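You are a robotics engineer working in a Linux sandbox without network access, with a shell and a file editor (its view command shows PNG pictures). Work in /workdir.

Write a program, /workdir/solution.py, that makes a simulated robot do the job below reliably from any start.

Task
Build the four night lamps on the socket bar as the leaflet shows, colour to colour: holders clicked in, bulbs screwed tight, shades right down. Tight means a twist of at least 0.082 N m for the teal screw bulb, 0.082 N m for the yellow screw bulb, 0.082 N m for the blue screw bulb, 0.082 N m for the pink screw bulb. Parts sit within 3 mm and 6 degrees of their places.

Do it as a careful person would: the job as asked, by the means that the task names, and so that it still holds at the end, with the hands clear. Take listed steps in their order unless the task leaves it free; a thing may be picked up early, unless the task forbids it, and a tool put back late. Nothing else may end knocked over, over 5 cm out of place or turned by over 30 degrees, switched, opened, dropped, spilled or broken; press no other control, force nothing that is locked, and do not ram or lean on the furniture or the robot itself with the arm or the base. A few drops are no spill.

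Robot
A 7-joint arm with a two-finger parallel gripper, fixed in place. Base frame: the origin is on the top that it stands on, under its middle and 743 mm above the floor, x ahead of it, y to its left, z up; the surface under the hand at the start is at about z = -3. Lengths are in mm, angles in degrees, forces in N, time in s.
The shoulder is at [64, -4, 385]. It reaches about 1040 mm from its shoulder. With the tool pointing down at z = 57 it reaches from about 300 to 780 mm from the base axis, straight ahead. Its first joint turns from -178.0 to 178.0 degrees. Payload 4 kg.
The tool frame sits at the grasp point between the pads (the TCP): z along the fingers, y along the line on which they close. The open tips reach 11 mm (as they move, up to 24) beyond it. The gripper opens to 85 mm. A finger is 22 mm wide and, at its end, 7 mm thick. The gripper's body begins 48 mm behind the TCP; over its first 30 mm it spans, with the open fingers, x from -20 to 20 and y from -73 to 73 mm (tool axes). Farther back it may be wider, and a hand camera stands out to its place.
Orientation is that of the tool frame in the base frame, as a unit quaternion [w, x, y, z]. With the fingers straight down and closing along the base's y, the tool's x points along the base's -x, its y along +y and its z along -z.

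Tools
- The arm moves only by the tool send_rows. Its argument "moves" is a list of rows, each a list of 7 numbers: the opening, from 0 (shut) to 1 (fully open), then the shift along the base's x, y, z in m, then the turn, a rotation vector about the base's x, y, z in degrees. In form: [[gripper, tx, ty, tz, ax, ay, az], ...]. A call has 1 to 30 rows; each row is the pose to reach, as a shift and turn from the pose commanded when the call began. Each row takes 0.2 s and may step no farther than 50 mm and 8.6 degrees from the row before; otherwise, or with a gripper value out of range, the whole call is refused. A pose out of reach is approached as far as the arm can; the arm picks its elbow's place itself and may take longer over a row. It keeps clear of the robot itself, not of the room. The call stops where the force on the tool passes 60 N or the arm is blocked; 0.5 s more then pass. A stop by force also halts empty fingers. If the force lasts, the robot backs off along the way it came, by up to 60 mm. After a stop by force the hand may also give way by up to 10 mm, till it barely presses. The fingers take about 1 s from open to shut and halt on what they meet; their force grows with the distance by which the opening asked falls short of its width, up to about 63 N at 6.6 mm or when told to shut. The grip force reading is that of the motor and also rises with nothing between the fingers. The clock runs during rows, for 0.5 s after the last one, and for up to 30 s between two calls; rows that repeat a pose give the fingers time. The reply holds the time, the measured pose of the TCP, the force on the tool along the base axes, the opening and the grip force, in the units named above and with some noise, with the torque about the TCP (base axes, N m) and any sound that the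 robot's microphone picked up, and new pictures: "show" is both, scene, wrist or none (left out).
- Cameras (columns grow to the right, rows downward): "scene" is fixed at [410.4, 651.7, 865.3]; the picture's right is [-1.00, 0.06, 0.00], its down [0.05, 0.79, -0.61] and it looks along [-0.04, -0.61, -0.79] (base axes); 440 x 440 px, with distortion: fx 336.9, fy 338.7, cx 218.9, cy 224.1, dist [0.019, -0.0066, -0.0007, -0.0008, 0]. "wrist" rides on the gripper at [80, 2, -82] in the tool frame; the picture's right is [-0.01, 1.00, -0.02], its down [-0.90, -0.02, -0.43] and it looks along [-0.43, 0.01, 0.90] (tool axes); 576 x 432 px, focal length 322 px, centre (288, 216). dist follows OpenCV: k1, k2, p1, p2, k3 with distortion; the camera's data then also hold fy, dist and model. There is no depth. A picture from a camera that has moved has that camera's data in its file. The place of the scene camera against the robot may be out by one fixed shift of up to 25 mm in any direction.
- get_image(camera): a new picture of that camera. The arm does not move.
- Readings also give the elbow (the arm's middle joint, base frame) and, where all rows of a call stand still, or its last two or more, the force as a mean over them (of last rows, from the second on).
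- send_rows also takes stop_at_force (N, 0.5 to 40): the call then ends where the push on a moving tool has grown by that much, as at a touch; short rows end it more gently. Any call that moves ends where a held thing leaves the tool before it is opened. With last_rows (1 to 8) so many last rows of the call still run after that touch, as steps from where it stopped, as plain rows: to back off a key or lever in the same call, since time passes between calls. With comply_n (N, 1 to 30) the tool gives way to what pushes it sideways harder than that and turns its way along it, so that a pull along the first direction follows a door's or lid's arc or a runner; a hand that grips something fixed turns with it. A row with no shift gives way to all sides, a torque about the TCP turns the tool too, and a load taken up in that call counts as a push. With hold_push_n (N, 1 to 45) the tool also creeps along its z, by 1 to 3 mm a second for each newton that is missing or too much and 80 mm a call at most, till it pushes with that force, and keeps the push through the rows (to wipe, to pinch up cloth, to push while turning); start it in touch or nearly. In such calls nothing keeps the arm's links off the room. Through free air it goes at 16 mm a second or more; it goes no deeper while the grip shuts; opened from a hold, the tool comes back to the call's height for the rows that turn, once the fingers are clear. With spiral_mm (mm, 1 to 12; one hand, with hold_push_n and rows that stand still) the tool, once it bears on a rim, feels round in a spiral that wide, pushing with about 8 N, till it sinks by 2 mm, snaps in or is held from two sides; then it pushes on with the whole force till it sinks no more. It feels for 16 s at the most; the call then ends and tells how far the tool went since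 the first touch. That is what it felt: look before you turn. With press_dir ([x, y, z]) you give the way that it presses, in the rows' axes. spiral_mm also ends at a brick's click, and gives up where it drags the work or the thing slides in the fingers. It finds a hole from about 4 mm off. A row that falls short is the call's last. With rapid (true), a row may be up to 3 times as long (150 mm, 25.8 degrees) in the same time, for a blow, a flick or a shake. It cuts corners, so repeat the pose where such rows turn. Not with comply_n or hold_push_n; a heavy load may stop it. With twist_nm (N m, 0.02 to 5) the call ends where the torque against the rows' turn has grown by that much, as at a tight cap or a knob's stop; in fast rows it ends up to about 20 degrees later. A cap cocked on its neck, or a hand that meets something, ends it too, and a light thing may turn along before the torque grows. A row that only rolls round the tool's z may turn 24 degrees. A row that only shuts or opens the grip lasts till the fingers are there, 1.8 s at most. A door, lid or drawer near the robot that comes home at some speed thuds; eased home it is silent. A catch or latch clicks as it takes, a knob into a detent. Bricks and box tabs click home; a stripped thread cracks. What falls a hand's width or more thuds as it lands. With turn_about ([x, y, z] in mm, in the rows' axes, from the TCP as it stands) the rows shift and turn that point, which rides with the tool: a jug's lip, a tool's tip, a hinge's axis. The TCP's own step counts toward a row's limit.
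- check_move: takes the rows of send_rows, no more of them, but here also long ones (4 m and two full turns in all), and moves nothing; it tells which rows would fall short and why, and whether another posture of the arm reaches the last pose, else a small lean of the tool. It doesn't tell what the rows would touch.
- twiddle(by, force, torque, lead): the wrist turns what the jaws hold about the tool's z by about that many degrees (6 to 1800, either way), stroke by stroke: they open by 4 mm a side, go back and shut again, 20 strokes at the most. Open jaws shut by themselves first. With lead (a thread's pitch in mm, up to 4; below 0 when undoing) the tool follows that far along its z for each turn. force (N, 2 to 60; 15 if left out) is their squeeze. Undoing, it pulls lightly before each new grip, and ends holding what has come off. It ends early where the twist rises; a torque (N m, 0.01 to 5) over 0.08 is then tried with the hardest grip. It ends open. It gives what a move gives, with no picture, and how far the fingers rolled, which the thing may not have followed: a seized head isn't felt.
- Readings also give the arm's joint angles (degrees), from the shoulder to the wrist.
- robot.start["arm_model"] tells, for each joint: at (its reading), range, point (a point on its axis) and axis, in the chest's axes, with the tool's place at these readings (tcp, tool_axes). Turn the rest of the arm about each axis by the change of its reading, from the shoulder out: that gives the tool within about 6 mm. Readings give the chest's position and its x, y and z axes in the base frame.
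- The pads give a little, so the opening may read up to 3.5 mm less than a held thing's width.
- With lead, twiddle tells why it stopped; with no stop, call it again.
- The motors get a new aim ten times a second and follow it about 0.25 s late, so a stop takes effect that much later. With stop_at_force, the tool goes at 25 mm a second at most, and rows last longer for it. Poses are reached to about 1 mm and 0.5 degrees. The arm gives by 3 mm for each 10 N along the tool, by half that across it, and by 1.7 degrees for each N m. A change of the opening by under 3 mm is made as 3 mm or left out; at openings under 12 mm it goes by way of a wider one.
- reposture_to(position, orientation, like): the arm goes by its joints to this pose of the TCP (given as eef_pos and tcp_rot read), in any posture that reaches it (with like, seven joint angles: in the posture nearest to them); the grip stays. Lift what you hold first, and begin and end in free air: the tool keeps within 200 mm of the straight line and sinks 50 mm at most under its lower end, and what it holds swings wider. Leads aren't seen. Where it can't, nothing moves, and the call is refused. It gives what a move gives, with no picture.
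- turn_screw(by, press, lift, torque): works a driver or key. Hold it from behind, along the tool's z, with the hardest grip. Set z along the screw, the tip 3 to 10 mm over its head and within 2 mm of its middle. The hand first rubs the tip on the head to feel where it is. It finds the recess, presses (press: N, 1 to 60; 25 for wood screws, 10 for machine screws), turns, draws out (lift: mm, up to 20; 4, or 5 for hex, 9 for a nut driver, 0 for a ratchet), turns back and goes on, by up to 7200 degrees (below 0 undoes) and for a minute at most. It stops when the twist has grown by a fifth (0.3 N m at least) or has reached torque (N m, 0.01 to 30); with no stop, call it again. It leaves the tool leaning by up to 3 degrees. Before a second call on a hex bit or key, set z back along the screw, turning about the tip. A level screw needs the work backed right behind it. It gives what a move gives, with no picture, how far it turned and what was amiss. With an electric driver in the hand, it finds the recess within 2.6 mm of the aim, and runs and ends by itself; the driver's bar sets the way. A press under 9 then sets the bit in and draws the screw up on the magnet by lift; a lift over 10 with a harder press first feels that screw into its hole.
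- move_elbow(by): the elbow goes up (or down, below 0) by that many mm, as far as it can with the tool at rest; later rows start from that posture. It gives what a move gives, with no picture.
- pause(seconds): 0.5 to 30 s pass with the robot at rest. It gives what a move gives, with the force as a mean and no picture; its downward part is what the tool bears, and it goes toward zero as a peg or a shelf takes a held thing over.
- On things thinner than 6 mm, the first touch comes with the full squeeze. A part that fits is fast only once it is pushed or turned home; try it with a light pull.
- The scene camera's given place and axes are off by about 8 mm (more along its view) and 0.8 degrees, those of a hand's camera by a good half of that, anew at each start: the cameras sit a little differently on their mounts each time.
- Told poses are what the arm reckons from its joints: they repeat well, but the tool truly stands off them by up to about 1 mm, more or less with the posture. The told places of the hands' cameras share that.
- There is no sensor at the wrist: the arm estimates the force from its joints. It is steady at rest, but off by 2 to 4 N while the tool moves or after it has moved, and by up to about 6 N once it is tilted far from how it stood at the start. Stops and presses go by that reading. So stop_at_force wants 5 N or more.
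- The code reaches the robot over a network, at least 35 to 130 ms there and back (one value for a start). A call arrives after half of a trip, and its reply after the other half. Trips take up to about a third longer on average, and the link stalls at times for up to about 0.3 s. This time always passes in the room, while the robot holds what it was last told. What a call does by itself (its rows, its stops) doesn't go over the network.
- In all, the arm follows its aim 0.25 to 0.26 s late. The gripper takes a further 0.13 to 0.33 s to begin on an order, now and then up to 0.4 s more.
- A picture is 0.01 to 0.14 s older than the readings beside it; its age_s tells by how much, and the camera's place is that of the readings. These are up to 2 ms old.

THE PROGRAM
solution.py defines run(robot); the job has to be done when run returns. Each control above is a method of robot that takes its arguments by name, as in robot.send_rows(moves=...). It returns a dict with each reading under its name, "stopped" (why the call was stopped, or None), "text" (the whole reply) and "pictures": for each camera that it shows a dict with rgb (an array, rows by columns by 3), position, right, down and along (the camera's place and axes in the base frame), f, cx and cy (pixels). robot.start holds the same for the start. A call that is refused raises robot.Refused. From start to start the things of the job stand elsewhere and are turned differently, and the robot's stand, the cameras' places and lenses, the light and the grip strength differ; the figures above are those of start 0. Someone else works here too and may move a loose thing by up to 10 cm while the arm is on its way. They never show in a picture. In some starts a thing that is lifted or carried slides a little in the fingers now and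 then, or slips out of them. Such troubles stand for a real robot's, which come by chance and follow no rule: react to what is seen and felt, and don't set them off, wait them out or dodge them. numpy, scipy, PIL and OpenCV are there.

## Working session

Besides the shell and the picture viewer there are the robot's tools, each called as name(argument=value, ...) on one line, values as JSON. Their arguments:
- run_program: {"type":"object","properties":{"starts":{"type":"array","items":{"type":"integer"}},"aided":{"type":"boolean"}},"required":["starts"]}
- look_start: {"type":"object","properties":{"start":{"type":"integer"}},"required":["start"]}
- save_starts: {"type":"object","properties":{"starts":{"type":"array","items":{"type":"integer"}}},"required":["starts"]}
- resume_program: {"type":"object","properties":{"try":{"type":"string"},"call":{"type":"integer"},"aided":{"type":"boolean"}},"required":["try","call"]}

Start 0 reads:
time_s: 0.0
eef_pos: [306.0, 305.0, 353.6]
tcp_rot: [0.001, 0.001, 1.0, 0.001]
force: [0.0, 0.0, 0.0]
wrist_torque: [0.0, 0.0, 0.0]
finger_gap: 85.2
gripper_force: 0.0
joint angles: [47.3, 14.6, -4.6, 99.7, 1.3, 65.6, 127.7]
elbow: [136.0, 74.0, 792.0]
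chest position: [-0.0, -0.1, 384.8]
chest axes: [[1.0, -0.0004, 0.0], [0.0004, 1.0, 0.0], [0.0, 0.0, 1.0]]
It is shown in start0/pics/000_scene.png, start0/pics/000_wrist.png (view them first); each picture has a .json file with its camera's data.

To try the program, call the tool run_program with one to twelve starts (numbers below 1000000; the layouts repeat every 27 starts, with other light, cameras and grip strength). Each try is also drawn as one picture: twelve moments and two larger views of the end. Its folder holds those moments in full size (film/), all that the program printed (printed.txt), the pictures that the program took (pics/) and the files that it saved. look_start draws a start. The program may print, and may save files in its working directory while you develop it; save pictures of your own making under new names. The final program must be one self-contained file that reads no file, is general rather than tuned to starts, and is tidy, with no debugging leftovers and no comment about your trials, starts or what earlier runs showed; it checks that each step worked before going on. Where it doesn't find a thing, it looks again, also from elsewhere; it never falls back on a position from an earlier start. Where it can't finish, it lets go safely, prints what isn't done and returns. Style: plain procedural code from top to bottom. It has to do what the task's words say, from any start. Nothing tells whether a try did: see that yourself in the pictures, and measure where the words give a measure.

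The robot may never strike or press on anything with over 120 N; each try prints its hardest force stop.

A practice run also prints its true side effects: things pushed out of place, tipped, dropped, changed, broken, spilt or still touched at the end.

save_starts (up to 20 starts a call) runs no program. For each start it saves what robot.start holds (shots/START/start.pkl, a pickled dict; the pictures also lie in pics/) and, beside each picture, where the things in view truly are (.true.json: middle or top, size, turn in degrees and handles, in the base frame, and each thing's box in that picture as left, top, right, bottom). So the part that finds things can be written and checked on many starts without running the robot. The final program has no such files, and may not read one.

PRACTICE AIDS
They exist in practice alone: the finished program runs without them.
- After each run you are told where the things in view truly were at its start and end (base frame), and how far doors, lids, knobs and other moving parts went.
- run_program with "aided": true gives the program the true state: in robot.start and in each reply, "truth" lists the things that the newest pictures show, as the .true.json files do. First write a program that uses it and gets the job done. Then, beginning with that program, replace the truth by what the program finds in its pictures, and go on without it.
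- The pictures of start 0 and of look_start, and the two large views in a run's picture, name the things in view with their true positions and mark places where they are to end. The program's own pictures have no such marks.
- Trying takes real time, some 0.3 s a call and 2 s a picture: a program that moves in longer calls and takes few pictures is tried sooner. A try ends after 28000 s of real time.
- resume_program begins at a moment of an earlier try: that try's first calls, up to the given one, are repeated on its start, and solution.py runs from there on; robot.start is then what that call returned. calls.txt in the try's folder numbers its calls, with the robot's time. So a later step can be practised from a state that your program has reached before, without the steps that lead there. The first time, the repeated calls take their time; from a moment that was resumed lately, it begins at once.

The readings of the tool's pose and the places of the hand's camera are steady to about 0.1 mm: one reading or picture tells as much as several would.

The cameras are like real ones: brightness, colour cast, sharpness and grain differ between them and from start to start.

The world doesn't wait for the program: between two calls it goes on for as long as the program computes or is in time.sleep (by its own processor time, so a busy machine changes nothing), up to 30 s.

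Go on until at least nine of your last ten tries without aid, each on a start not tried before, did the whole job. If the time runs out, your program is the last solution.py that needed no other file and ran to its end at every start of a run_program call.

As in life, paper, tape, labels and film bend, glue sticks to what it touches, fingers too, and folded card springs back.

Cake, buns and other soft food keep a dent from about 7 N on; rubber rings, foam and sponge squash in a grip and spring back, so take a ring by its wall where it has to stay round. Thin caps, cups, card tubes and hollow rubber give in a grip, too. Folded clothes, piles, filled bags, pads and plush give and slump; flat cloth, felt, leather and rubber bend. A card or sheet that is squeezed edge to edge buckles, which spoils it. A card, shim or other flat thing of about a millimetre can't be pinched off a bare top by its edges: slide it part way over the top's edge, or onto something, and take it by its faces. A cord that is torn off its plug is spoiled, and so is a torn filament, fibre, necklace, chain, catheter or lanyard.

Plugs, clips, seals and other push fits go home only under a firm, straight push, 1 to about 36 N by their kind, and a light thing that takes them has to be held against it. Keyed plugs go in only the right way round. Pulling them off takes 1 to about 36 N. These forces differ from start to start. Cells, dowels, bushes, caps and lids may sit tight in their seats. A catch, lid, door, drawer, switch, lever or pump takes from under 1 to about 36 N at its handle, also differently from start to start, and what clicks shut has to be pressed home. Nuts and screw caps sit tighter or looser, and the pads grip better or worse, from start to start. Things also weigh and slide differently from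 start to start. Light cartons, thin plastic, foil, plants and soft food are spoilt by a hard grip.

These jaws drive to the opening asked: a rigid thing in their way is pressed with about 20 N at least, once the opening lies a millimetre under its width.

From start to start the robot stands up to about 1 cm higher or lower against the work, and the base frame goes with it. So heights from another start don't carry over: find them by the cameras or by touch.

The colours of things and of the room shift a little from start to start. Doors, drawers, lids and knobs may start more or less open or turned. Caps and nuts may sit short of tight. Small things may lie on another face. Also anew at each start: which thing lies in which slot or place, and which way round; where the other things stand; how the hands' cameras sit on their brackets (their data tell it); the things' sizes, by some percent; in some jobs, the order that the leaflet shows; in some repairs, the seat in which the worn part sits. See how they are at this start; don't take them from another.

```bash
cd /workdir; ls -laR . | head -50; cat start0/pics/*.json; nproc; free -g; python3 -V
```

```text
.:
total 16
drwxr-xr-x  4 agent agent 4096 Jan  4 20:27 .
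drwxr-xr-x 22 root  root  4096 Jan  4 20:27 ..
drwxr-xr-x  2 agent agent 4096 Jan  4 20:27 pics
drwxr-xr-x  3 agent agent 4096 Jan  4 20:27 start0

./pics:
total 8
drwxr-xr-x 2 agent agent 4096 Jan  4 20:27 .
drwxr-xr-x 4 agent agent 4096 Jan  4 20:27 ..

./start0:
total 12
drwxr-xr-x 3 agent agent 4096 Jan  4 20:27 .
drwxr-xr-x 4 agent agent 4096 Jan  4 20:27 ..
drwxr-xr-x 2 agent agent 4096 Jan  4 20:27 pics

./start0/pics:
total 620
drwxr-xr-x 2 agent agent   4096 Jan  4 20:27 .
drwxr-xr-x 3 agent agent   4096 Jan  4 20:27 ..
-rw-r--r-- 1 agent agent    272 Jan  1  1970 000_scene.json
-rw-r--r-- 1 agent agent 311285 Jan  1  1970 000_scene.png
-rw-r--r-- 1 agent agent    193 Jan  1  1970 000_wrist.json
-rw-r--r-- 1 agent agent 307056 Jan  1  1970 000_wrist.png
{"position": [410.4, 651.7, 865.3], "right": [-0.9983, 0.0585, 0.0], "down": [0.0462, 0.7896, -0.6118], "along": [-0.0358, -0.6108, -0.791], "f": 336.9, "cx": 218.9, "cy": 224.1, "fy": 338.7, "dist": [0.019, -0.0066, -0.0007, -0.0008, 0], "model": "radial", "age_s": 0.09}{"position": [225.2, 307.7, 434.6], "right": [0.0183, 0.9997, 0.0174], "down": [0.9021, -0.024, 0.431], "along": [0.4311, 0.0078, -0.9022], "f": 322.1, "cx": 288.0, "cy": 216.0, "age_s": 0.039}2
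               total        used        free      shared  buff/cache   available
Mem:               3           0           3           0           0           3
Swap:              0           0           0
Python 3.13.15
```

View /workdir/start0/pics/000_scene.png

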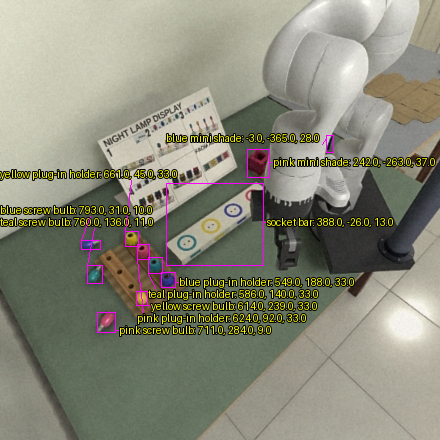

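View /workdir/start0/pics/000_wrist.png

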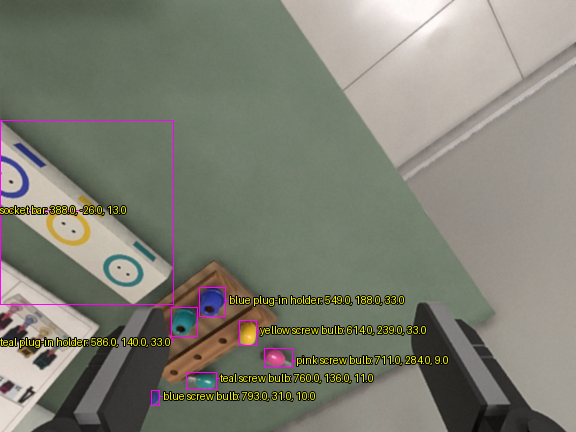

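save_starts(starts=[0,1,2,3,4,5,6,7,8,9,10,11,12,13])

```text
shots/0: start.pkl, pics/000_scene.true.json, pics/000_wrist.true.json
shots/1: start.pkl, pics/000_scene.true.json, pics/000_wrist.true.json
shots/2: start.pkl, pics/000_scene.true.json, pics/000_wrist.true.json
shots/3: start.pkl, pics/000_scene.true.json, pics/000_wrist.true.json
shots/4: start.pkl, pics/000_scene.true.json, pics/000_wrist.true.json
shots/5: start.pkl, pics/000_scene.true.json, pics/000_wrist.true.json
shots/6: start.pkl, pics/000_scene.true.json, pics/000_wrist.true.json
shots/7: start.pkl, pics/000_scene.true.json, pics/000_wrist.true.json
shots/8: start.pkl, pics/000_scene.true.json, pics/000_wrist.true.json
shots/9: start.pkl, pics/000_scene.true.json, pics/000_wrist.true.json
shots/10: start.pkl, pics/000_scene.true.json, pics/000_wrist.true.json
shots/11: start.pkl, pics/000_scene.true.json, pics/000_wrist.true.json
shots/12: start.pkl, pics/000_scene.true.json, pics/000_wrist.true.json
shots/13: start.pkl, pics/000_scene.true.json, pics/000_wrist.true.json
```

look_start(start=1)

```text
time_s: 0.0
eef_pos: [78.8, 452.8, 276.4]
tcp_rot: [0.0, 0.0, 1.0, 0.0]
force: [0.0, 0.0, 0.0]
wrist_torque: [0.0, 0.0, 0.0]
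finger_gap: 85.3
gripper_force: 0.0
joint angles: [80.9, 27.6, -9.6, 96.2, 5.3, 56.6, 87.7]
elbow: [96.1, 191.0, 758.1]
chest position: [0.1, -0.0, 384.7]
chest axes: [[1.0, 0.0003, 0.0], [-0.0003, 1.0, 0.0], [0.0, 0.0, 1.0]]
pictures: runs/002_start1/pics/000_scene.png, runs/002_start1/pics/000_wrist.png
```

```bash
cd /workdir; ls -R shots/0 runs; cat shots/0/pics/000_scene.true.json; echo; cat shots/0/pics/000_wrist.true.json; python3 -c "
import pickle
d=pickle.load(open('shots/0/start.pkl','rb'))
for k,v in d.items():
    if k=='pictures':
        for c,p in v.items(): print(c,{a:(b if a!='rgb' else b.shape) for a,b in p.items()})
    else: print(k,repr(v))
"
```

```text
runs:
002_start1

runs/002_start1:
pics

runs/002_start1/pics:
000_scene.json
000_scene.png
000_wrist.json
000_wrist.png

shots/0:
pics
start.pkl

shots/0/pics:
000_scene.json
000_scene.png
000_scene.true.json
000_wrist.json
000_wrist.png
000_wrist.true.json
{"time_s": 0.0, "things": [{"name": "socket bar", "centre": [388.0, -26.0, 13.0], "size": [382.0, 78.0, 31.0], "yaw": -142.0, "tilt": 0, "foot_top_z": [-3.0, 28.0], "box": [166, 183, 263, 265]}, {"name": "blue mini shade", "centre": [-3.0, -365.0, 28.0], "size": [63.0, 63.0, 63.0], "yaw": 128.0, "tilt": 0, "foot_top_z": [-3.0, 60.0], "box": [326, 135, 333, 152]}, {"name": "pink mini shade", "centre": [242.0, -263.0, 37.0], "size": [63.0, 63.0, 63.0], "yaw": 138.0, "tilt": 0, "foot_top_z": [5.0, 68.0], "box": [247, 149, 269, 177]}, {"name": "teal plug-in holder", "centre": [586.0, 140.0, 33.0], "size": [38.0, 38.0, 52.0], "yaw": -142.0, "tilt": 0, "foot_top_z": [7.0, 59.0], "box": [148, 257, 162, 273]}, {"name": "teal screw bulb", "centre": [760.0, 136.0, 11.0], "size": [25.0, 25.0, 55.0], "yaw": 137.0, "tilt": 95, "foot_top_z": [-7.0, 29.0], "box":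 [87, 265, 102, 283]}, {"name": "yellow plug-in holder", "centre": [661.0, 45.0, 33.0], "size": [38.0, 38.0, 52.0], "yaw": 38.0, "tilt": 0, "foot_top_z": [7.0, 59.0], "box": [125, 231, 138, 246]}, {"name": "yellow screw bulb", "centre": [614.0, 239.0, 33.0], "size": [25.0, 25.0, 55.0], "yaw": -166.0, "tilt": 0, "foot_top_z": [6.0, 61.0], "box": [136, 291, 147, 305]}, {"name": "blue plug-in holder", "centre": [549.0, 188.0, 33.0], "size": [38.0, 38.0, 52.0], "yaw": -142.0, "tilt": 0, "foot_top_z": [7.0, 59.0], "box": [161, 272, 175, 287]}, {"name": "blue screw bulb", "centre": [793.0, 31.0, 10.0], "size": [25.0, 25.0, 55.0], "yaw": -163.0, "tilt": 90, "foot_top_z": [-3.0, 22.0], "box": [81, 240, 100, 249]}, {"name": "pink plug-in holder", "centre": [624.0, 92.0, 33.0], "size": [38.0, 38.0, 52.0], "yaw": -142.0, "tilt": 0, "foot_top_z": [7.0, 59.0], "box": [137, 244, 149, 259]}, {"name": "pink screw bulb", "centre": [711.0, 284.0, 9.0], "size": [25.0, 25.0, 55.0], "yaw": -32.0, "tilt": 90, "foot_top_z": [-6.0, 25.0], "box": [97, 312, 115, 332]}]}
{"time_s": 0.0, "things": [{"name": "socket bar", "centre": [388.0, -26.0, 13.0], "size": [382.0, 78.0, 31.0], "yaw": -142.0, "tilt": 0, "foot_top_z": [-3.0, 28.0], "box": [0, 120, 173, 304]}, {"name": "blue mini shade", "centre": [-3.0, -365.0, 28.0], "size": [63.0, 63.0, 63.0], "yaw": 128.0, "tilt": 0, "foot_top_z": [-3.0, 60.0]}, {"name": "pink mini shade", "centre": [242.0, -263.0, 37.0], "size": [63.0, 63.0, 63.0], "yaw": 138.0, "tilt": 0, "foot_top_z": [5.0, 68.0]}, {"name": "teal plug-in holder", "centre": [586.0, 140.0, 33.0], "size": [38.0, 38.0, 52.0], "yaw": -142.0, "tilt": 0, "foot_top_z": [7.0, 59.0], "box": [171, 307, 197, 336]}, {"name": "teal screw bulb", "centre": [760.0, 136.0, 11.0], "size": [25.0, 25.0, 55.0],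 "yaw": 137.0, "tilt": 95, "foot_top_z": [-7.0, 29.0], "box": [186, 372, 216, 389]}, {"name": "yellow plug-in holder", "centre": [661.0, 45.0, 33.0], "size": [38.0, 38.0, 52.0], "yaw": 38.0, "tilt": 0, "foot_top_z": [7.0, 59.0]}, {"name": "yellow screw bulb", "centre": [614.0, 239.0, 33.0], "size": [25.0, 25.0, 55.0], "yaw": -166.0, "tilt": 0, "foot_top_z": [6.0, 61.0], "box": [239, 320, 256, 345]}, {"name": "blue plug-in holder", "centre": [549.0, 188.0, 33.0], "size": [38.0, 38.0, 52.0], "yaw": -142.0, "tilt": 0, "foot_top_z": [7.0, 59.0], "box": [199, 287, 225, 316]}, {"name": "blue screw bulb", "centre": [793.0, 31.0, 10.0], "size": [25.0, 25.0, 55.0], "yaw": -163.0, "tilt": 90, "foot_top_z": [-3.0, 22.0], "box": [151, 390, 159, 405]}, {"name": "pink plug-in holder", "centre": [624.0, 92.0, 33.0], "size": [38.0, 38.0, 52.0], "yaw": -142.0, "tilt": 0, "foot_top_z": [7.0, 59.0]}, {"name": "pink screw bulb", "centre": [711.0, 284.0, 9.0], "size": [25.0, 25.0, 55.0], "yaw": -32.0, "tilt": 90, "foot_top_z": [-6.0, 25.0], "box": [264, 348, 292, 367]}]}stopped None
text 'time_s: 0.0\neef_pos: [306.0, 305.0, 353.6]\ntcp_rot: [0.001, 0.001, 1.0, 0.001]\nforce: [0.0, 0.0, 0.0]\nwrist_torque: [0.0, 0.0, 0.0]\nfinger_gap: 85.2\ngripper_force: 0.0\njoint angles: [47.3, 14.6, -4.6, 99.7, 1.3, 65.6, 127.7]\nelbow: [136.0, 74.0, 792.0]\nchest position: [-0.0, -0.1, 384.8]\nchest axes: [[1.0, -0.0004, 0.0], [0.0004, 1.0, 0.0], [0.0, 0.0, 1.0]]'
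time_s 0.0
eef_pos [306.0, 305.0, 353.6]
tcp_rot [0.001, 0.001, 1.0, 0.001]
force [0.0, 0.0, 0.0]
wrist_torque [0.0, 0.0, 0.0]
finger_gap 85.2
gripper_force 0.0
joint angles [47.3, 14.6, -4.6, 99.7, 1.3, 65.6, 127.7]
elbow [136.0, 74.0, 792.0]
chest position [-0.0, -0.1, 384.8]
chest axes [[1.0, -0.0004, 0.0], [0.0004, 1.0, 0.0], [0.0, 0.0, 1.0]]
scene {'position': array([410.4, 651.7, 865.3]), 'right': array([-0.9983,  0.0585,  0.    ]), 'down': array([ 0.0462,  0.7896, -0.6118]), 'along': array([-0.0358, -0.6108, -0.791 ]), 'f': 336.9, 'cx': 218.9, 'cy': 224.1, 'fy': 338.7, 'dist': array([ 0.019 , -0.0066, -0.0007, -0.0008,  0.    ]), 'model': 'radial', 'age_s': 0.09, 'rgb': (440, 440, 3)}
wrist {'position': array([225.2, 307.7, 434.6]), 'right': array([0.0183, 0.9997, 0.0174]), 'down': array([ 0.9021, -0.024 ,  0.431 ]), 'along': array([ 0.4311,  0.0078, -0.9022]), 'f': 322.1, 'cx': 288.0, 'cy': 216.0, 'age_s': 0.039, 'rgb': (432, 576, 3)}
arm_model {'at': [47.31, 14.62, -4.6, 99.72, 1.27, 65.6, 127.68], 'range': [[-175.0, 175.0], [-126.0, 126.0], [-175.0, 175.0], [2.0, 145.0], [-175.0, 175.0], [-117.0, 117.0], [-175.0, 175.0]], 'point': [[60.0, 0.0, -128.3], [64.0, -3.6, 0.0], [104.6, 31.1, 203.6], [135.7, 74.1, 407.3], [246.8, 228.3, 321.7], [305.8, 304.8, 278.1], [305.8, 305.2, 110.6]], 'axis': [[0.0, 0.0, 1.0], [-0.7351, 0.678, 0.0], [-0.1712, -0.1856, -0.9676], [-0.7854, 0.6187, 0.0203], [-0.5575, -0.7211, 0.4114], [-0.7911, 0.6116, 0.0], [-0.0011, -0.0015, 1.0]], 'slides': [False, False, False, False, False, False, False], 'tcp': [306.0, 305.4, -31.4], 'tool_axes': [[-1.0, 0.0005, -0.0011], [0.0005, 1.0, 0.0015], [0.0011, 0.0015, -1.0]]}
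```

View /workdir/runs/002_start1/pics/000_scene.png

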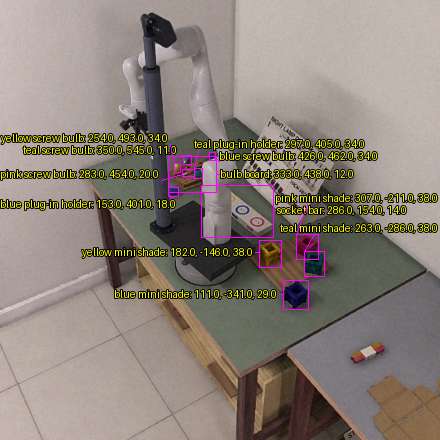

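View /workdir/runs/002_start1/pics/000_wrist.png

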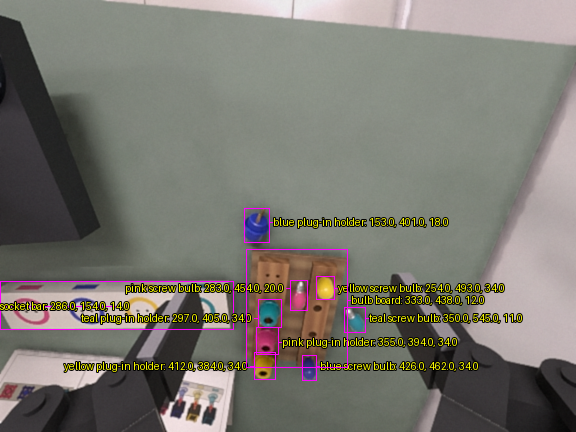

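save_starts(starts=[14,15,16,17,18,19,20,21,22,23,24,25,26])

```text
shots/14: start.pkl, pics/000_scene.true.json, pics/000_wrist.true.json
shots/15: start.pkl, pics/000_scene.true.json, pics/000_wrist.true.json
shots/16: start.pkl, pics/000_scene.true.json, pics/000_wrist.true.json
shots/17: start.pkl, pics/000_scene.true.json, pics/000_wrist.true.json
shots/18: start.pkl, pics/000_scene.true.json, pics/000_wrist.true.json
shots/19: start.pkl, pics/000_scene.true.json, pics/000_wrist.true.json
shots/20: start.pkl, pics/000_scene.true.json, pics/000_wrist.true.json
shots/21: start.pkl, pics/000_scene.true.json, pics/000_wrist.true.json
shots/22: start.pkl, pics/000_scene.true.json, pics/000_wrist.true.json
shots/23: start.pkl, pics/000_scene.true.json, pics/000_wrist.true.json
shots/24: start.pkl, pics/000_scene.true.json, pics/000_wrist.true.json
shots/25: start.pkl, pics/000_scene.true.json, pics/000_wrist.true.json
shots/26: start.pkl, pics/000_scene.true.json, pics/000_wrist.true.json
```

```bash
cd /workdir; mkdir -p dev view; cat > dev/survey.py <<'E'
import pickle,json,numpy as np
from PIL import Image,ImageDraw
for s in range(27):
    d=pickle.load(open(f'shots/{s}/start.pkl','rb'))
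    t=json.load(open(f'shots/{s}/pics/000_scene.true.json'))['things']
    print('== start',s,d['eef_pos'],d['tcp_rot'],d['joint angles'],'cam',d['scene']['position'],d['scene']['rgb'].shape,d['scene']['f'],d['wrist']['rgb'].shape,d['wrist']['f'],d['wrist'].get('dist'))
    for x in sorted(t,key=lambda x:x['name'].split()[-1]):
        print('   ',x['name'][:18].ljust(18),[int(v) for v in x['centre']],[int(v) for v in x['size']],int(x['yaw']),x['tilt'],[int(v) for v in x['foot_top_z']],int(np.hypot(*x['centre'][:2])),{k:v for k,v in x.items() if k not in('name','centre','size','yaw','tilt','foot_top_z','box')} or '')
for k in range(3):
    M=Image.new('RGB',(440*3,440*3))
    for i in range(9):
        d=pickle.load(open(f'shots/{k*9+i}/start.pkl','rb'))
        im=Image.fromarray(d['scene']['rgb']); ImageDraw.Draw(im).text((3,3),str(k*9+i),fill='red')
        M.paste(im,(440*(i%3),440*(i//3)))
    M.save(f'view/scenes{k}.png')
    M=Image.new('RGB',(576*3,432*3))
    for i in range(9):
        d=pickle.load(open(f'shots/{k*9+i}/start.pkl','rb'))
        im=Image.fromarray(d['wrist']['rgb']); ImageDraw.Draw(im).text((3,3),str(k*9+i),fill='red')
        M.paste(im,(576*(i%3),432*(i//3)))
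    M.save(f'view/wrists{k}.png')
E
python3 dev/survey.py > view/survey.txt; grep '==' view/survey.txt | cut -c1-230; head -75 view/survey.txt | grep -v ==
```

```text
Traceback (most recent call last):
  File "/workdir/dev/survey.py", line 6, in <module>
    print('== start',s,d['eef_pos'],d['tcp_rot'],d['joint angles'],'cam',d['scene']['position'],d['scene']['rgb'].shape,d['scene']['f'],d['wrist']['rgb'].shape,d['wrist']['f'],d['wrist'].get('dist'))
                                                                         ~^^^^^^^^^
KeyError: 'scene'
```

View /workdir/view/scenes0.png

```text
The path /workdir/view/scenes0.png does not exist. Please provide a valid path.
```

```bash
cd /workdir; sed -i "s/d\['scene'\]/d['pictures']['scene']/g; s/d\['wrist'\]/d['pictures']['wrist']/g" dev/survey.py
python3 dev/survey.py > view/survey.txt; grep '==' view/survey.txt | cut -c1-230; head -75 view/survey.txt | grep -v ==
```

```text
== start 0 [306.0, 305.0, 353.6] [0.001, 0.001, 1.0, 0.001] [47.3, 14.6, -4.6, 99.7, 1.3, 65.6, 127.7] cam [410.4 651.7 865.3] (440, 440, 3) 336.9 (432, 576, 3) 322.1 None
== start 1 [78.8, 452.8, 276.4] [0.0, 0.0, 1.0, 0.0] [80.9, 27.6, -9.6, 96.2, 5.3, 56.6, 87.7] cam [ -972.8 -1182.4  1556.4] (440, 440, 3) 593.8 (432, 576, 3) 261.3 None
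== start 2 [265.0, 331.2, 350.6] [0.0, 0.0, 1.0, 0.0] [54.0, 14.6, -5.1, 100.3, 1.4, 65.1, 120.5] cam [-589.3 -341.7 1070.2] (440, 440, 3) 593.8 (432, 576, 3) 275.7 None
== start 3 [405.3, 361.5, 343.1] [0.001, -0.001, 1.0, 0.0] [46.5, 28.7, 0.4, 80.1, -0.2, 71.2, 134.0] cam [-957.6 -150.6  569.3] (440, 440, 3) 529.3 (432, 576, 3) 295.8 None
== start 4 [120.9, 426.9, 351.2] [0.0, 0.0, 1.0, 0.001] [79.0, 19.6, -3.7, 93.0, 1.4, 67.4, 97.0] cam [ 108.4  673.9 1396.3] (440, 440, 3) 593.8 (432, 576, 3) 258.3 None
== start 5 [393.1, 215.3, 279.5] [0.0, 0.001, 1.0, 0.0] [15.0, 22.5, -23.9, 106.2, 11.1, 53.7, 136.1] cam [  30.5  294.2 1079.5] (440, 440, 3) 310.9 (432, 576, 3) 261.7 None
== start 6 [394.3, 188.6, 340.6] [0.0, 0.001, 1.0, 0.0] [-1.9, 18.9, -40.9, 101.6, 13.6, 64.5, 136.6] cam [-178.9 -348.9  978.1] (440, 440, 3) 350.2 (432, 576, 3) 270.9 None
== start 7 [384.1, 384.3, 342.3] [0.0, 0.0, 1.0, 0.0] [52.9, 29.1, 5.3, 79.6, -2.7, 71.4, 132.5] cam [-418.   688.2  746. ] (440, 440, 3) 320.5 (432, 576, 3) 274.5 None
== start 8 [396.6, 412.5, 248.2] [0.0, 0.0, 1.0, 0.0] [46.5, 38.6, -7.0, 81.7, 5.1, 60.0, 125.4] cam [-116.8  689.9  902.7] (440, 440, 3) 339.7 (432, 576, 3) 297.1 None
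== start 9 [119.3, 531.2, 259.4] [0.0, 0.0, 1.0, 0.0] [83.7, 37.7, 0.5, 80.5, -0.3, 61.8, 96.8] cam [-778.6 -476.1 1411.2] (440, 440, 3) 599.7 (432, 576, 3) 321.6 None
== start 10 [411.2, 234.5, 267.7] [0.001, 0.0, 1.0, 0.0] [19.1, 25.9, -20.3, 102.7, 10.9, 53.2, 135.9] cam [-1454.1  -603.8  1553.2] (440, 440, 3) 617.9 (432, 576, 3) 265.8 None
== start 11 [406.8, 394.3, 281.4] [0.0, 0.0, 1.0, 0.0] [43.9, 35.6, -7.9, 80.5, 5.1, 64.2, 127.4] cam [-1628.2  -751.9   682.8] (440, 440, 3) 593.8 (432, 576, 3) 273.8 None
== start 12 [277.0, 452.5, 327.4] [0.0, 0.001, 1.0, 0.001] [60.1, 30.0, -6.6, 81.3, 3.5, 68.8, 112.8] cam [-1264.6  -948.3  1526.6] (440, 440, 3) 599.7 (432, 576, 3) 267.0 None
== start 13 [539.1, -66.6, 272.2] [0.0, 0.002, 1.0, 0.0] [19.8, 35.9, 45.1, 91.9, -27.6, 63.8, -148.0] cam [ -10.1    2.  1122.4] (440, 440, 3) 364.5 (432, 576, 3) 271.0 None
== start 14 [510.4, 186.2, 326.3] [0.001, 0.001, 1.0, 0.0] [-1.1, 33.4, -39.1, 83.7, 21.7, 70.5, 139.4] cam [-61.9 688.5 910.8] (440, 440, 3) 507.9 (432, 576, 3) 255.7 None
== start 15 [542.4, 31.3, 270.7] [0.0, 0.0, 1.0, 0.0] [-29.3, 44.5, -58.7, 89.5, 39.9, 69.0, 143.1] cam [ 209.5  464.5 1377. ] (440, 440, 3) 496.5 (432, 576, 3) 255.0 None
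== start 16 [543.9, 4.7, 257.9] [0.0, 0.0, 1.0, 0.0] [-32.3, 45.5, -58.1, 90.5, 40.9, 67.4, 145.5] cam [-556.   -97.1 1205.5] (440, 440, 3) 482.4 (432, 576, 3) 276.4 None
== start 17 [480.4, 254.2, 316.5] [0.0, 0.0, 1.0, 0.0] [15.4, 31.5, -25.2, 84.2, 13.9, 67.5, 137.2] cam [175.4 652.9 936.7] (440, 440, 3) 349.9 (432, 576, 3) 320.0 None
== start 18 [423.8, 340.3, 324.5] [0.0, 0.0, 1.0, 0.0] [36.0, 30.1, -11.2, 82.3, 6.0, 68.3, 132.0] cam [ 57.9 491.3 685.4] (440, 440, 3) 167.3 (432, 576, 3) 308.2 None
== start 19 [526.7, 133.4, 344.4] [0.0, 0.0, 1.0, 0.0] [-12.2, 34.8, -48.2, 81.8, 26.1, 74.9, 142.4] cam [-1115.4  -313.6  1088.8] (440, 440, 3) 617.9 (432, 576, 3) 272.3 None
== start 20 [199.4, 464.6, 288.6] [0.0, 0.001, 1.0, 0.001] [69.4, 30.1, -5.7, 88.9, 3.2, 61.1, 104.0] cam [  -67.3 -1004.7   914.1] (440, 440, 3) 599.7 (432, 576, 3) 269.1 None
== start 21 [502.7, 150.7, 346.0] [0.0, 0.0, 1.0, 0.0] [-10.0, 31.8, -46.7, 85.4, 23.6, 73.0, 140.7] cam [-968.8   85.5 1456.8] (440, 440, 3) 599.7 (432, 576, 3) 312.1 None
== start 22 [387.4, 325.8, 246.8] [0.0, 0.0, 1.0, 0.0] [39.0, 30.8, -8.5, 96.9, 5.5, 52.6, 130.4] cam [ -63.9  208.  1164. ] (440, 440, 3) 366.2 (432, 576, 3) 301.6 None
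== start 23 [499.3, 189.5, 247.3] [-0.001, 0.001, 1.0, 0.0] [1.6, 37.1, -34.6, 92.8, 23.8, 57.8, 136.3] cam [-1519.5  -877.    911.5] (440, 440, 3) 599.7 (432, 576, 3) 285.3 None
== start 24 [400.5, 293.3, 286.3] [0.0, 0.0, 1.0, 0.0] [33.3, 26.5, -10.5, 96.1, 5.5, 58.0, 134.4] cam [-123.8  658.3  956.3] (440, 440, 3) 499.0 (432, 576, 3) 271.1 None
== start 25 [-86.2, 451.3, 288.8] [0.0, 0.0, 1.0, -0.001] [97.9, 29.7, -15.1, 90.7, 8.5, 60.8, 64.7] cam [-306.  -383.7  807.4] (440, 440, 3) 396.7 (432, 576, 3) 277.4 None
== start 26 [508.4, 41.5, 312.3] [0.0, 0.001, 1.0, 0.0] [-33.8, 41.1, -67.7, 92.2, 39.3, 73.8, 139.5] cam [-427.5 -406.2  624.6] (440, 440, 3) 443.0 (432, 576, 3) 266.6 None
    socket bar         [388, -26, 13] [382, 78, 31] -142 0 [-3, 28] 388 
    teal screw bulb    [760, 136, 11] [25, 25, 55] 137 95 [-7, 29] 772 
    yellow screw bulb  [614, 239, 33] [25, 25, 55] -166 0 [6, 61] 658 
    blue screw bulb    [793, 31, 10] [25, 25, 55] -163 90 [-3, 22] 793 
    pink screw bulb    [711, 284, 9] [25, 25, 55] -32 90 [-6, 25] 765 
    teal plug-in holde [586, 140, 33] [38, 38, 52] -142 0 [7, 59] 602 
    yellow plug-in hol [661, 45, 33] [38, 38, 52] 38 0 [7, 59] 662 
    blue plug-in holde [549, 188, 33] [38, 38, 52] -142 0 [7, 59] 580 
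    pink plug-in holde [624, 92, 33] [38, 38, 52] -142 0 [7, 59] 630 
    blue mini shade    [-3, -365, 28] [63, 63, 63] 128 0 [-3, 60] 365 
    pink mini shade    [242, -263, 37] [63, 63, 63] 138 0 [5, 68] 357 
    socket bar         [286, 154, 14] [367, 75, 30] -94 0 [-1, 29] 324 
    bulb board         [333, 438, 12] [150, 235, 25] -100 0 [-1, 25] 550 
    teal screw bulb    [350, 545, 11] [24, 24, 53] 117 90 [-4, 26] 647 
    yellow screw bulb  [254, 493, 34] [24, 24, 53] -97 0 [8, 60] 554 
    blue screw bulb    [426, 462, 34] [24, 24, 53] -112 0 [8, 60] 628 
    pink screw bulb    [283, 454, 20] [24, 24, 53] 176 90 [8, 32] 534 
    teal plug-in holde [297, 405, 34] [37, 37, 50] -100 0 [9, 58] 502 
    yellow plug-in hol [412, 384, 34] [37, 37, 50] 80 0 [9, 58] 563 
    blue plug-in holde [153, 401, 18] [37, 37, 50] -64 105 [-9, 46] 429 
    pink plug-in holde [355, 394, 34] [37, 37, 50] -100 0 [9, 58] 530 
    teal mini shade    [263, -286, 38] [60, 60, 60] -56 0 [8, 68] 388 
    yellow mini shade  [182, -146, 38] [60, 60, 60] -103 0 [8, 68] 233 
    blue mini shade    [111, -341, 29] [60, 60, 60] -5 0 [-1, 59] 358 
    pink mini shade    [307, -211, 38] [60, 60, 60] 7 0 [8, 68] 372 
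    socket bar         [311, 20, 12] [390, 80, 32] -123 0 [-4, 28] 311 
    bulb board         [524, 255, 10] [160, 250, 27] -125 0 [-4, 23] 582 
    teal screw bulb    [574, 271, 33] [26, 26, 56] -138 0 [5, 61] 634 
    yellow screw bulb  [472, 343, 33] [26, 26, 56] -18 0 [5, 61] 583 
    blue screw bulb    [649, 295, 9] [26, 26, 56] 122 90 [-4, 22] 712 
    pink screw bulb    [584, 363, 9] [26, 26, 56] -115 90 [-4, 22] 687 
    teal plug-in holde [475, 238, 33] [39, 39, 53] -125 0 [6, 59] 531 
    yellow plug-in hol [689, 53, 17] [39, 39, 53] 128 105 [-17, 50] 691 
    blue plug-in holde [424, 274, 33] [39, 39, 53] -125 0 [6, 59] 504 
    pink plug-in holde [526, 202, 33] [39, 39, 53] -125 0 [6, 59] 563 
    teal mini shade    [7, -374, 28] [64, 64, 64] 170 0 [-4, 60] 374 
    yellow mini shade  [139, -217, 37] [64, 64, 64] -128 0 [5, 69] 257 
    blue mini shade    [252, -313, 37] [64, 64, 64] -46 0 [5, 69] 401 
    pink mini shade    [93, -305, 37] [64, 64, 64] -54 0 [5, 69] 318 
    socket bar         [375, -11, 9] [394, 81, 32] -130 0 [-7, 25] 375 
    bulb board         [585, 216, 7] [162, 253, 27] -131 0 [-7, 20] 623 
    teal screw bulb    [636, 227, 30] [26, 26, 57] 67 0 [2, 59] 675 
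    yellow screw bulb  [589, 268, 30] [26, 26, 57] -77 0 [2, 59] 647 
    blue screw bulb    [684, 186, 30] [26, 26, 57] -129 0 [2, 59] 708 
    pink screw bulb    [541, 309, 30] [26, 26, 57] -152 0 [2, 59] 623 
    teal plug-in holde [533, 204, 30] [39, 39, 54] -131 0 [3, 57] 570 
    yellow plug-in hol [552, 25, 14] [39, 39, 54] -27 105 [-14, 41] 552 
    blue plug-in holde [486, 245, 30] [39, 39, 54] -131 0 [3, 57] 544 
    pink plug-in holde [581, 163, 30] [39, 39, 54] -131 0 [3, 57] 603 
    teal mini shade    [275, -260, 34] [65, 65, 65] 125 0 [2, 66] 378 
    yellow mini shade  [158, -198, 34] [65, 65, 65] -135 0 [2, 66] 253 
    blue mini shade    [-5, -353, 25] [65, 65, 65] -154 0 [-7, 58] 353 
    pink mini shade    [155, -358, 34] [65, 65, 65] -43 0 [2, 66] 390 
    socket bar         [355, 151, 16] [419, 86, 34] -121 0 [-1, 33] 385 
    teal screw bulb    [592, 465, 22] [28, 28, 60] -97 90 [8, 36] 752 
    yellow screw bulb  [479, 491, 39] [28, 28, 60] 21 0 [8, 69] 685 
    blue screw bulb    [655, 452, 14] [28, 28, 60] 19 95 [-6, 34] 795 
    pink screw bulb    [536, 457, 39] [28, 28, 60] 61 0 [8, 69] 704 
    teal plug-in holde [489, 379, 38] [42, 42, 57] -121 0 [10, 66] 618 
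    yellow plug-in hol [603, 311, 38] [42, 42, 57] -116 0 [10, 66] 678 
    blue plug-in holde [364, 448, 21] [42, 42, 57] 4 105 [-8, 49] 577 
    pink plug-in holde [546, 345, 38] [42, 42, 57] -121 0 [10, 66] 645 
    teal mini shade    [270, -251, 42] [69, 69, 69] 83 0 [8, 76] 368 
    yellow mini shade  [192, -90, 42] [69, 69, 69] -125 0 [8, 76] 212 
    pink mini shade    [296, -142, 42] [69, 69, 69] 52 0 [8, 76] 328 
    socket bar         [345, 72, 15] [394, 81, 32] -121 0 [-1, 31] 352 
    bulb board         [521, 319, 13] [162, 252, 27] -121 0 [-1, 26] 610 
    teal screw bulb    [613, 402, 12] [26, 26, 57] 66 90 [-1, 25] 733 
    yellow screw bulb  [463, 404, 36] [26, 26, 57] -74 0 [8, 65] 614 
```

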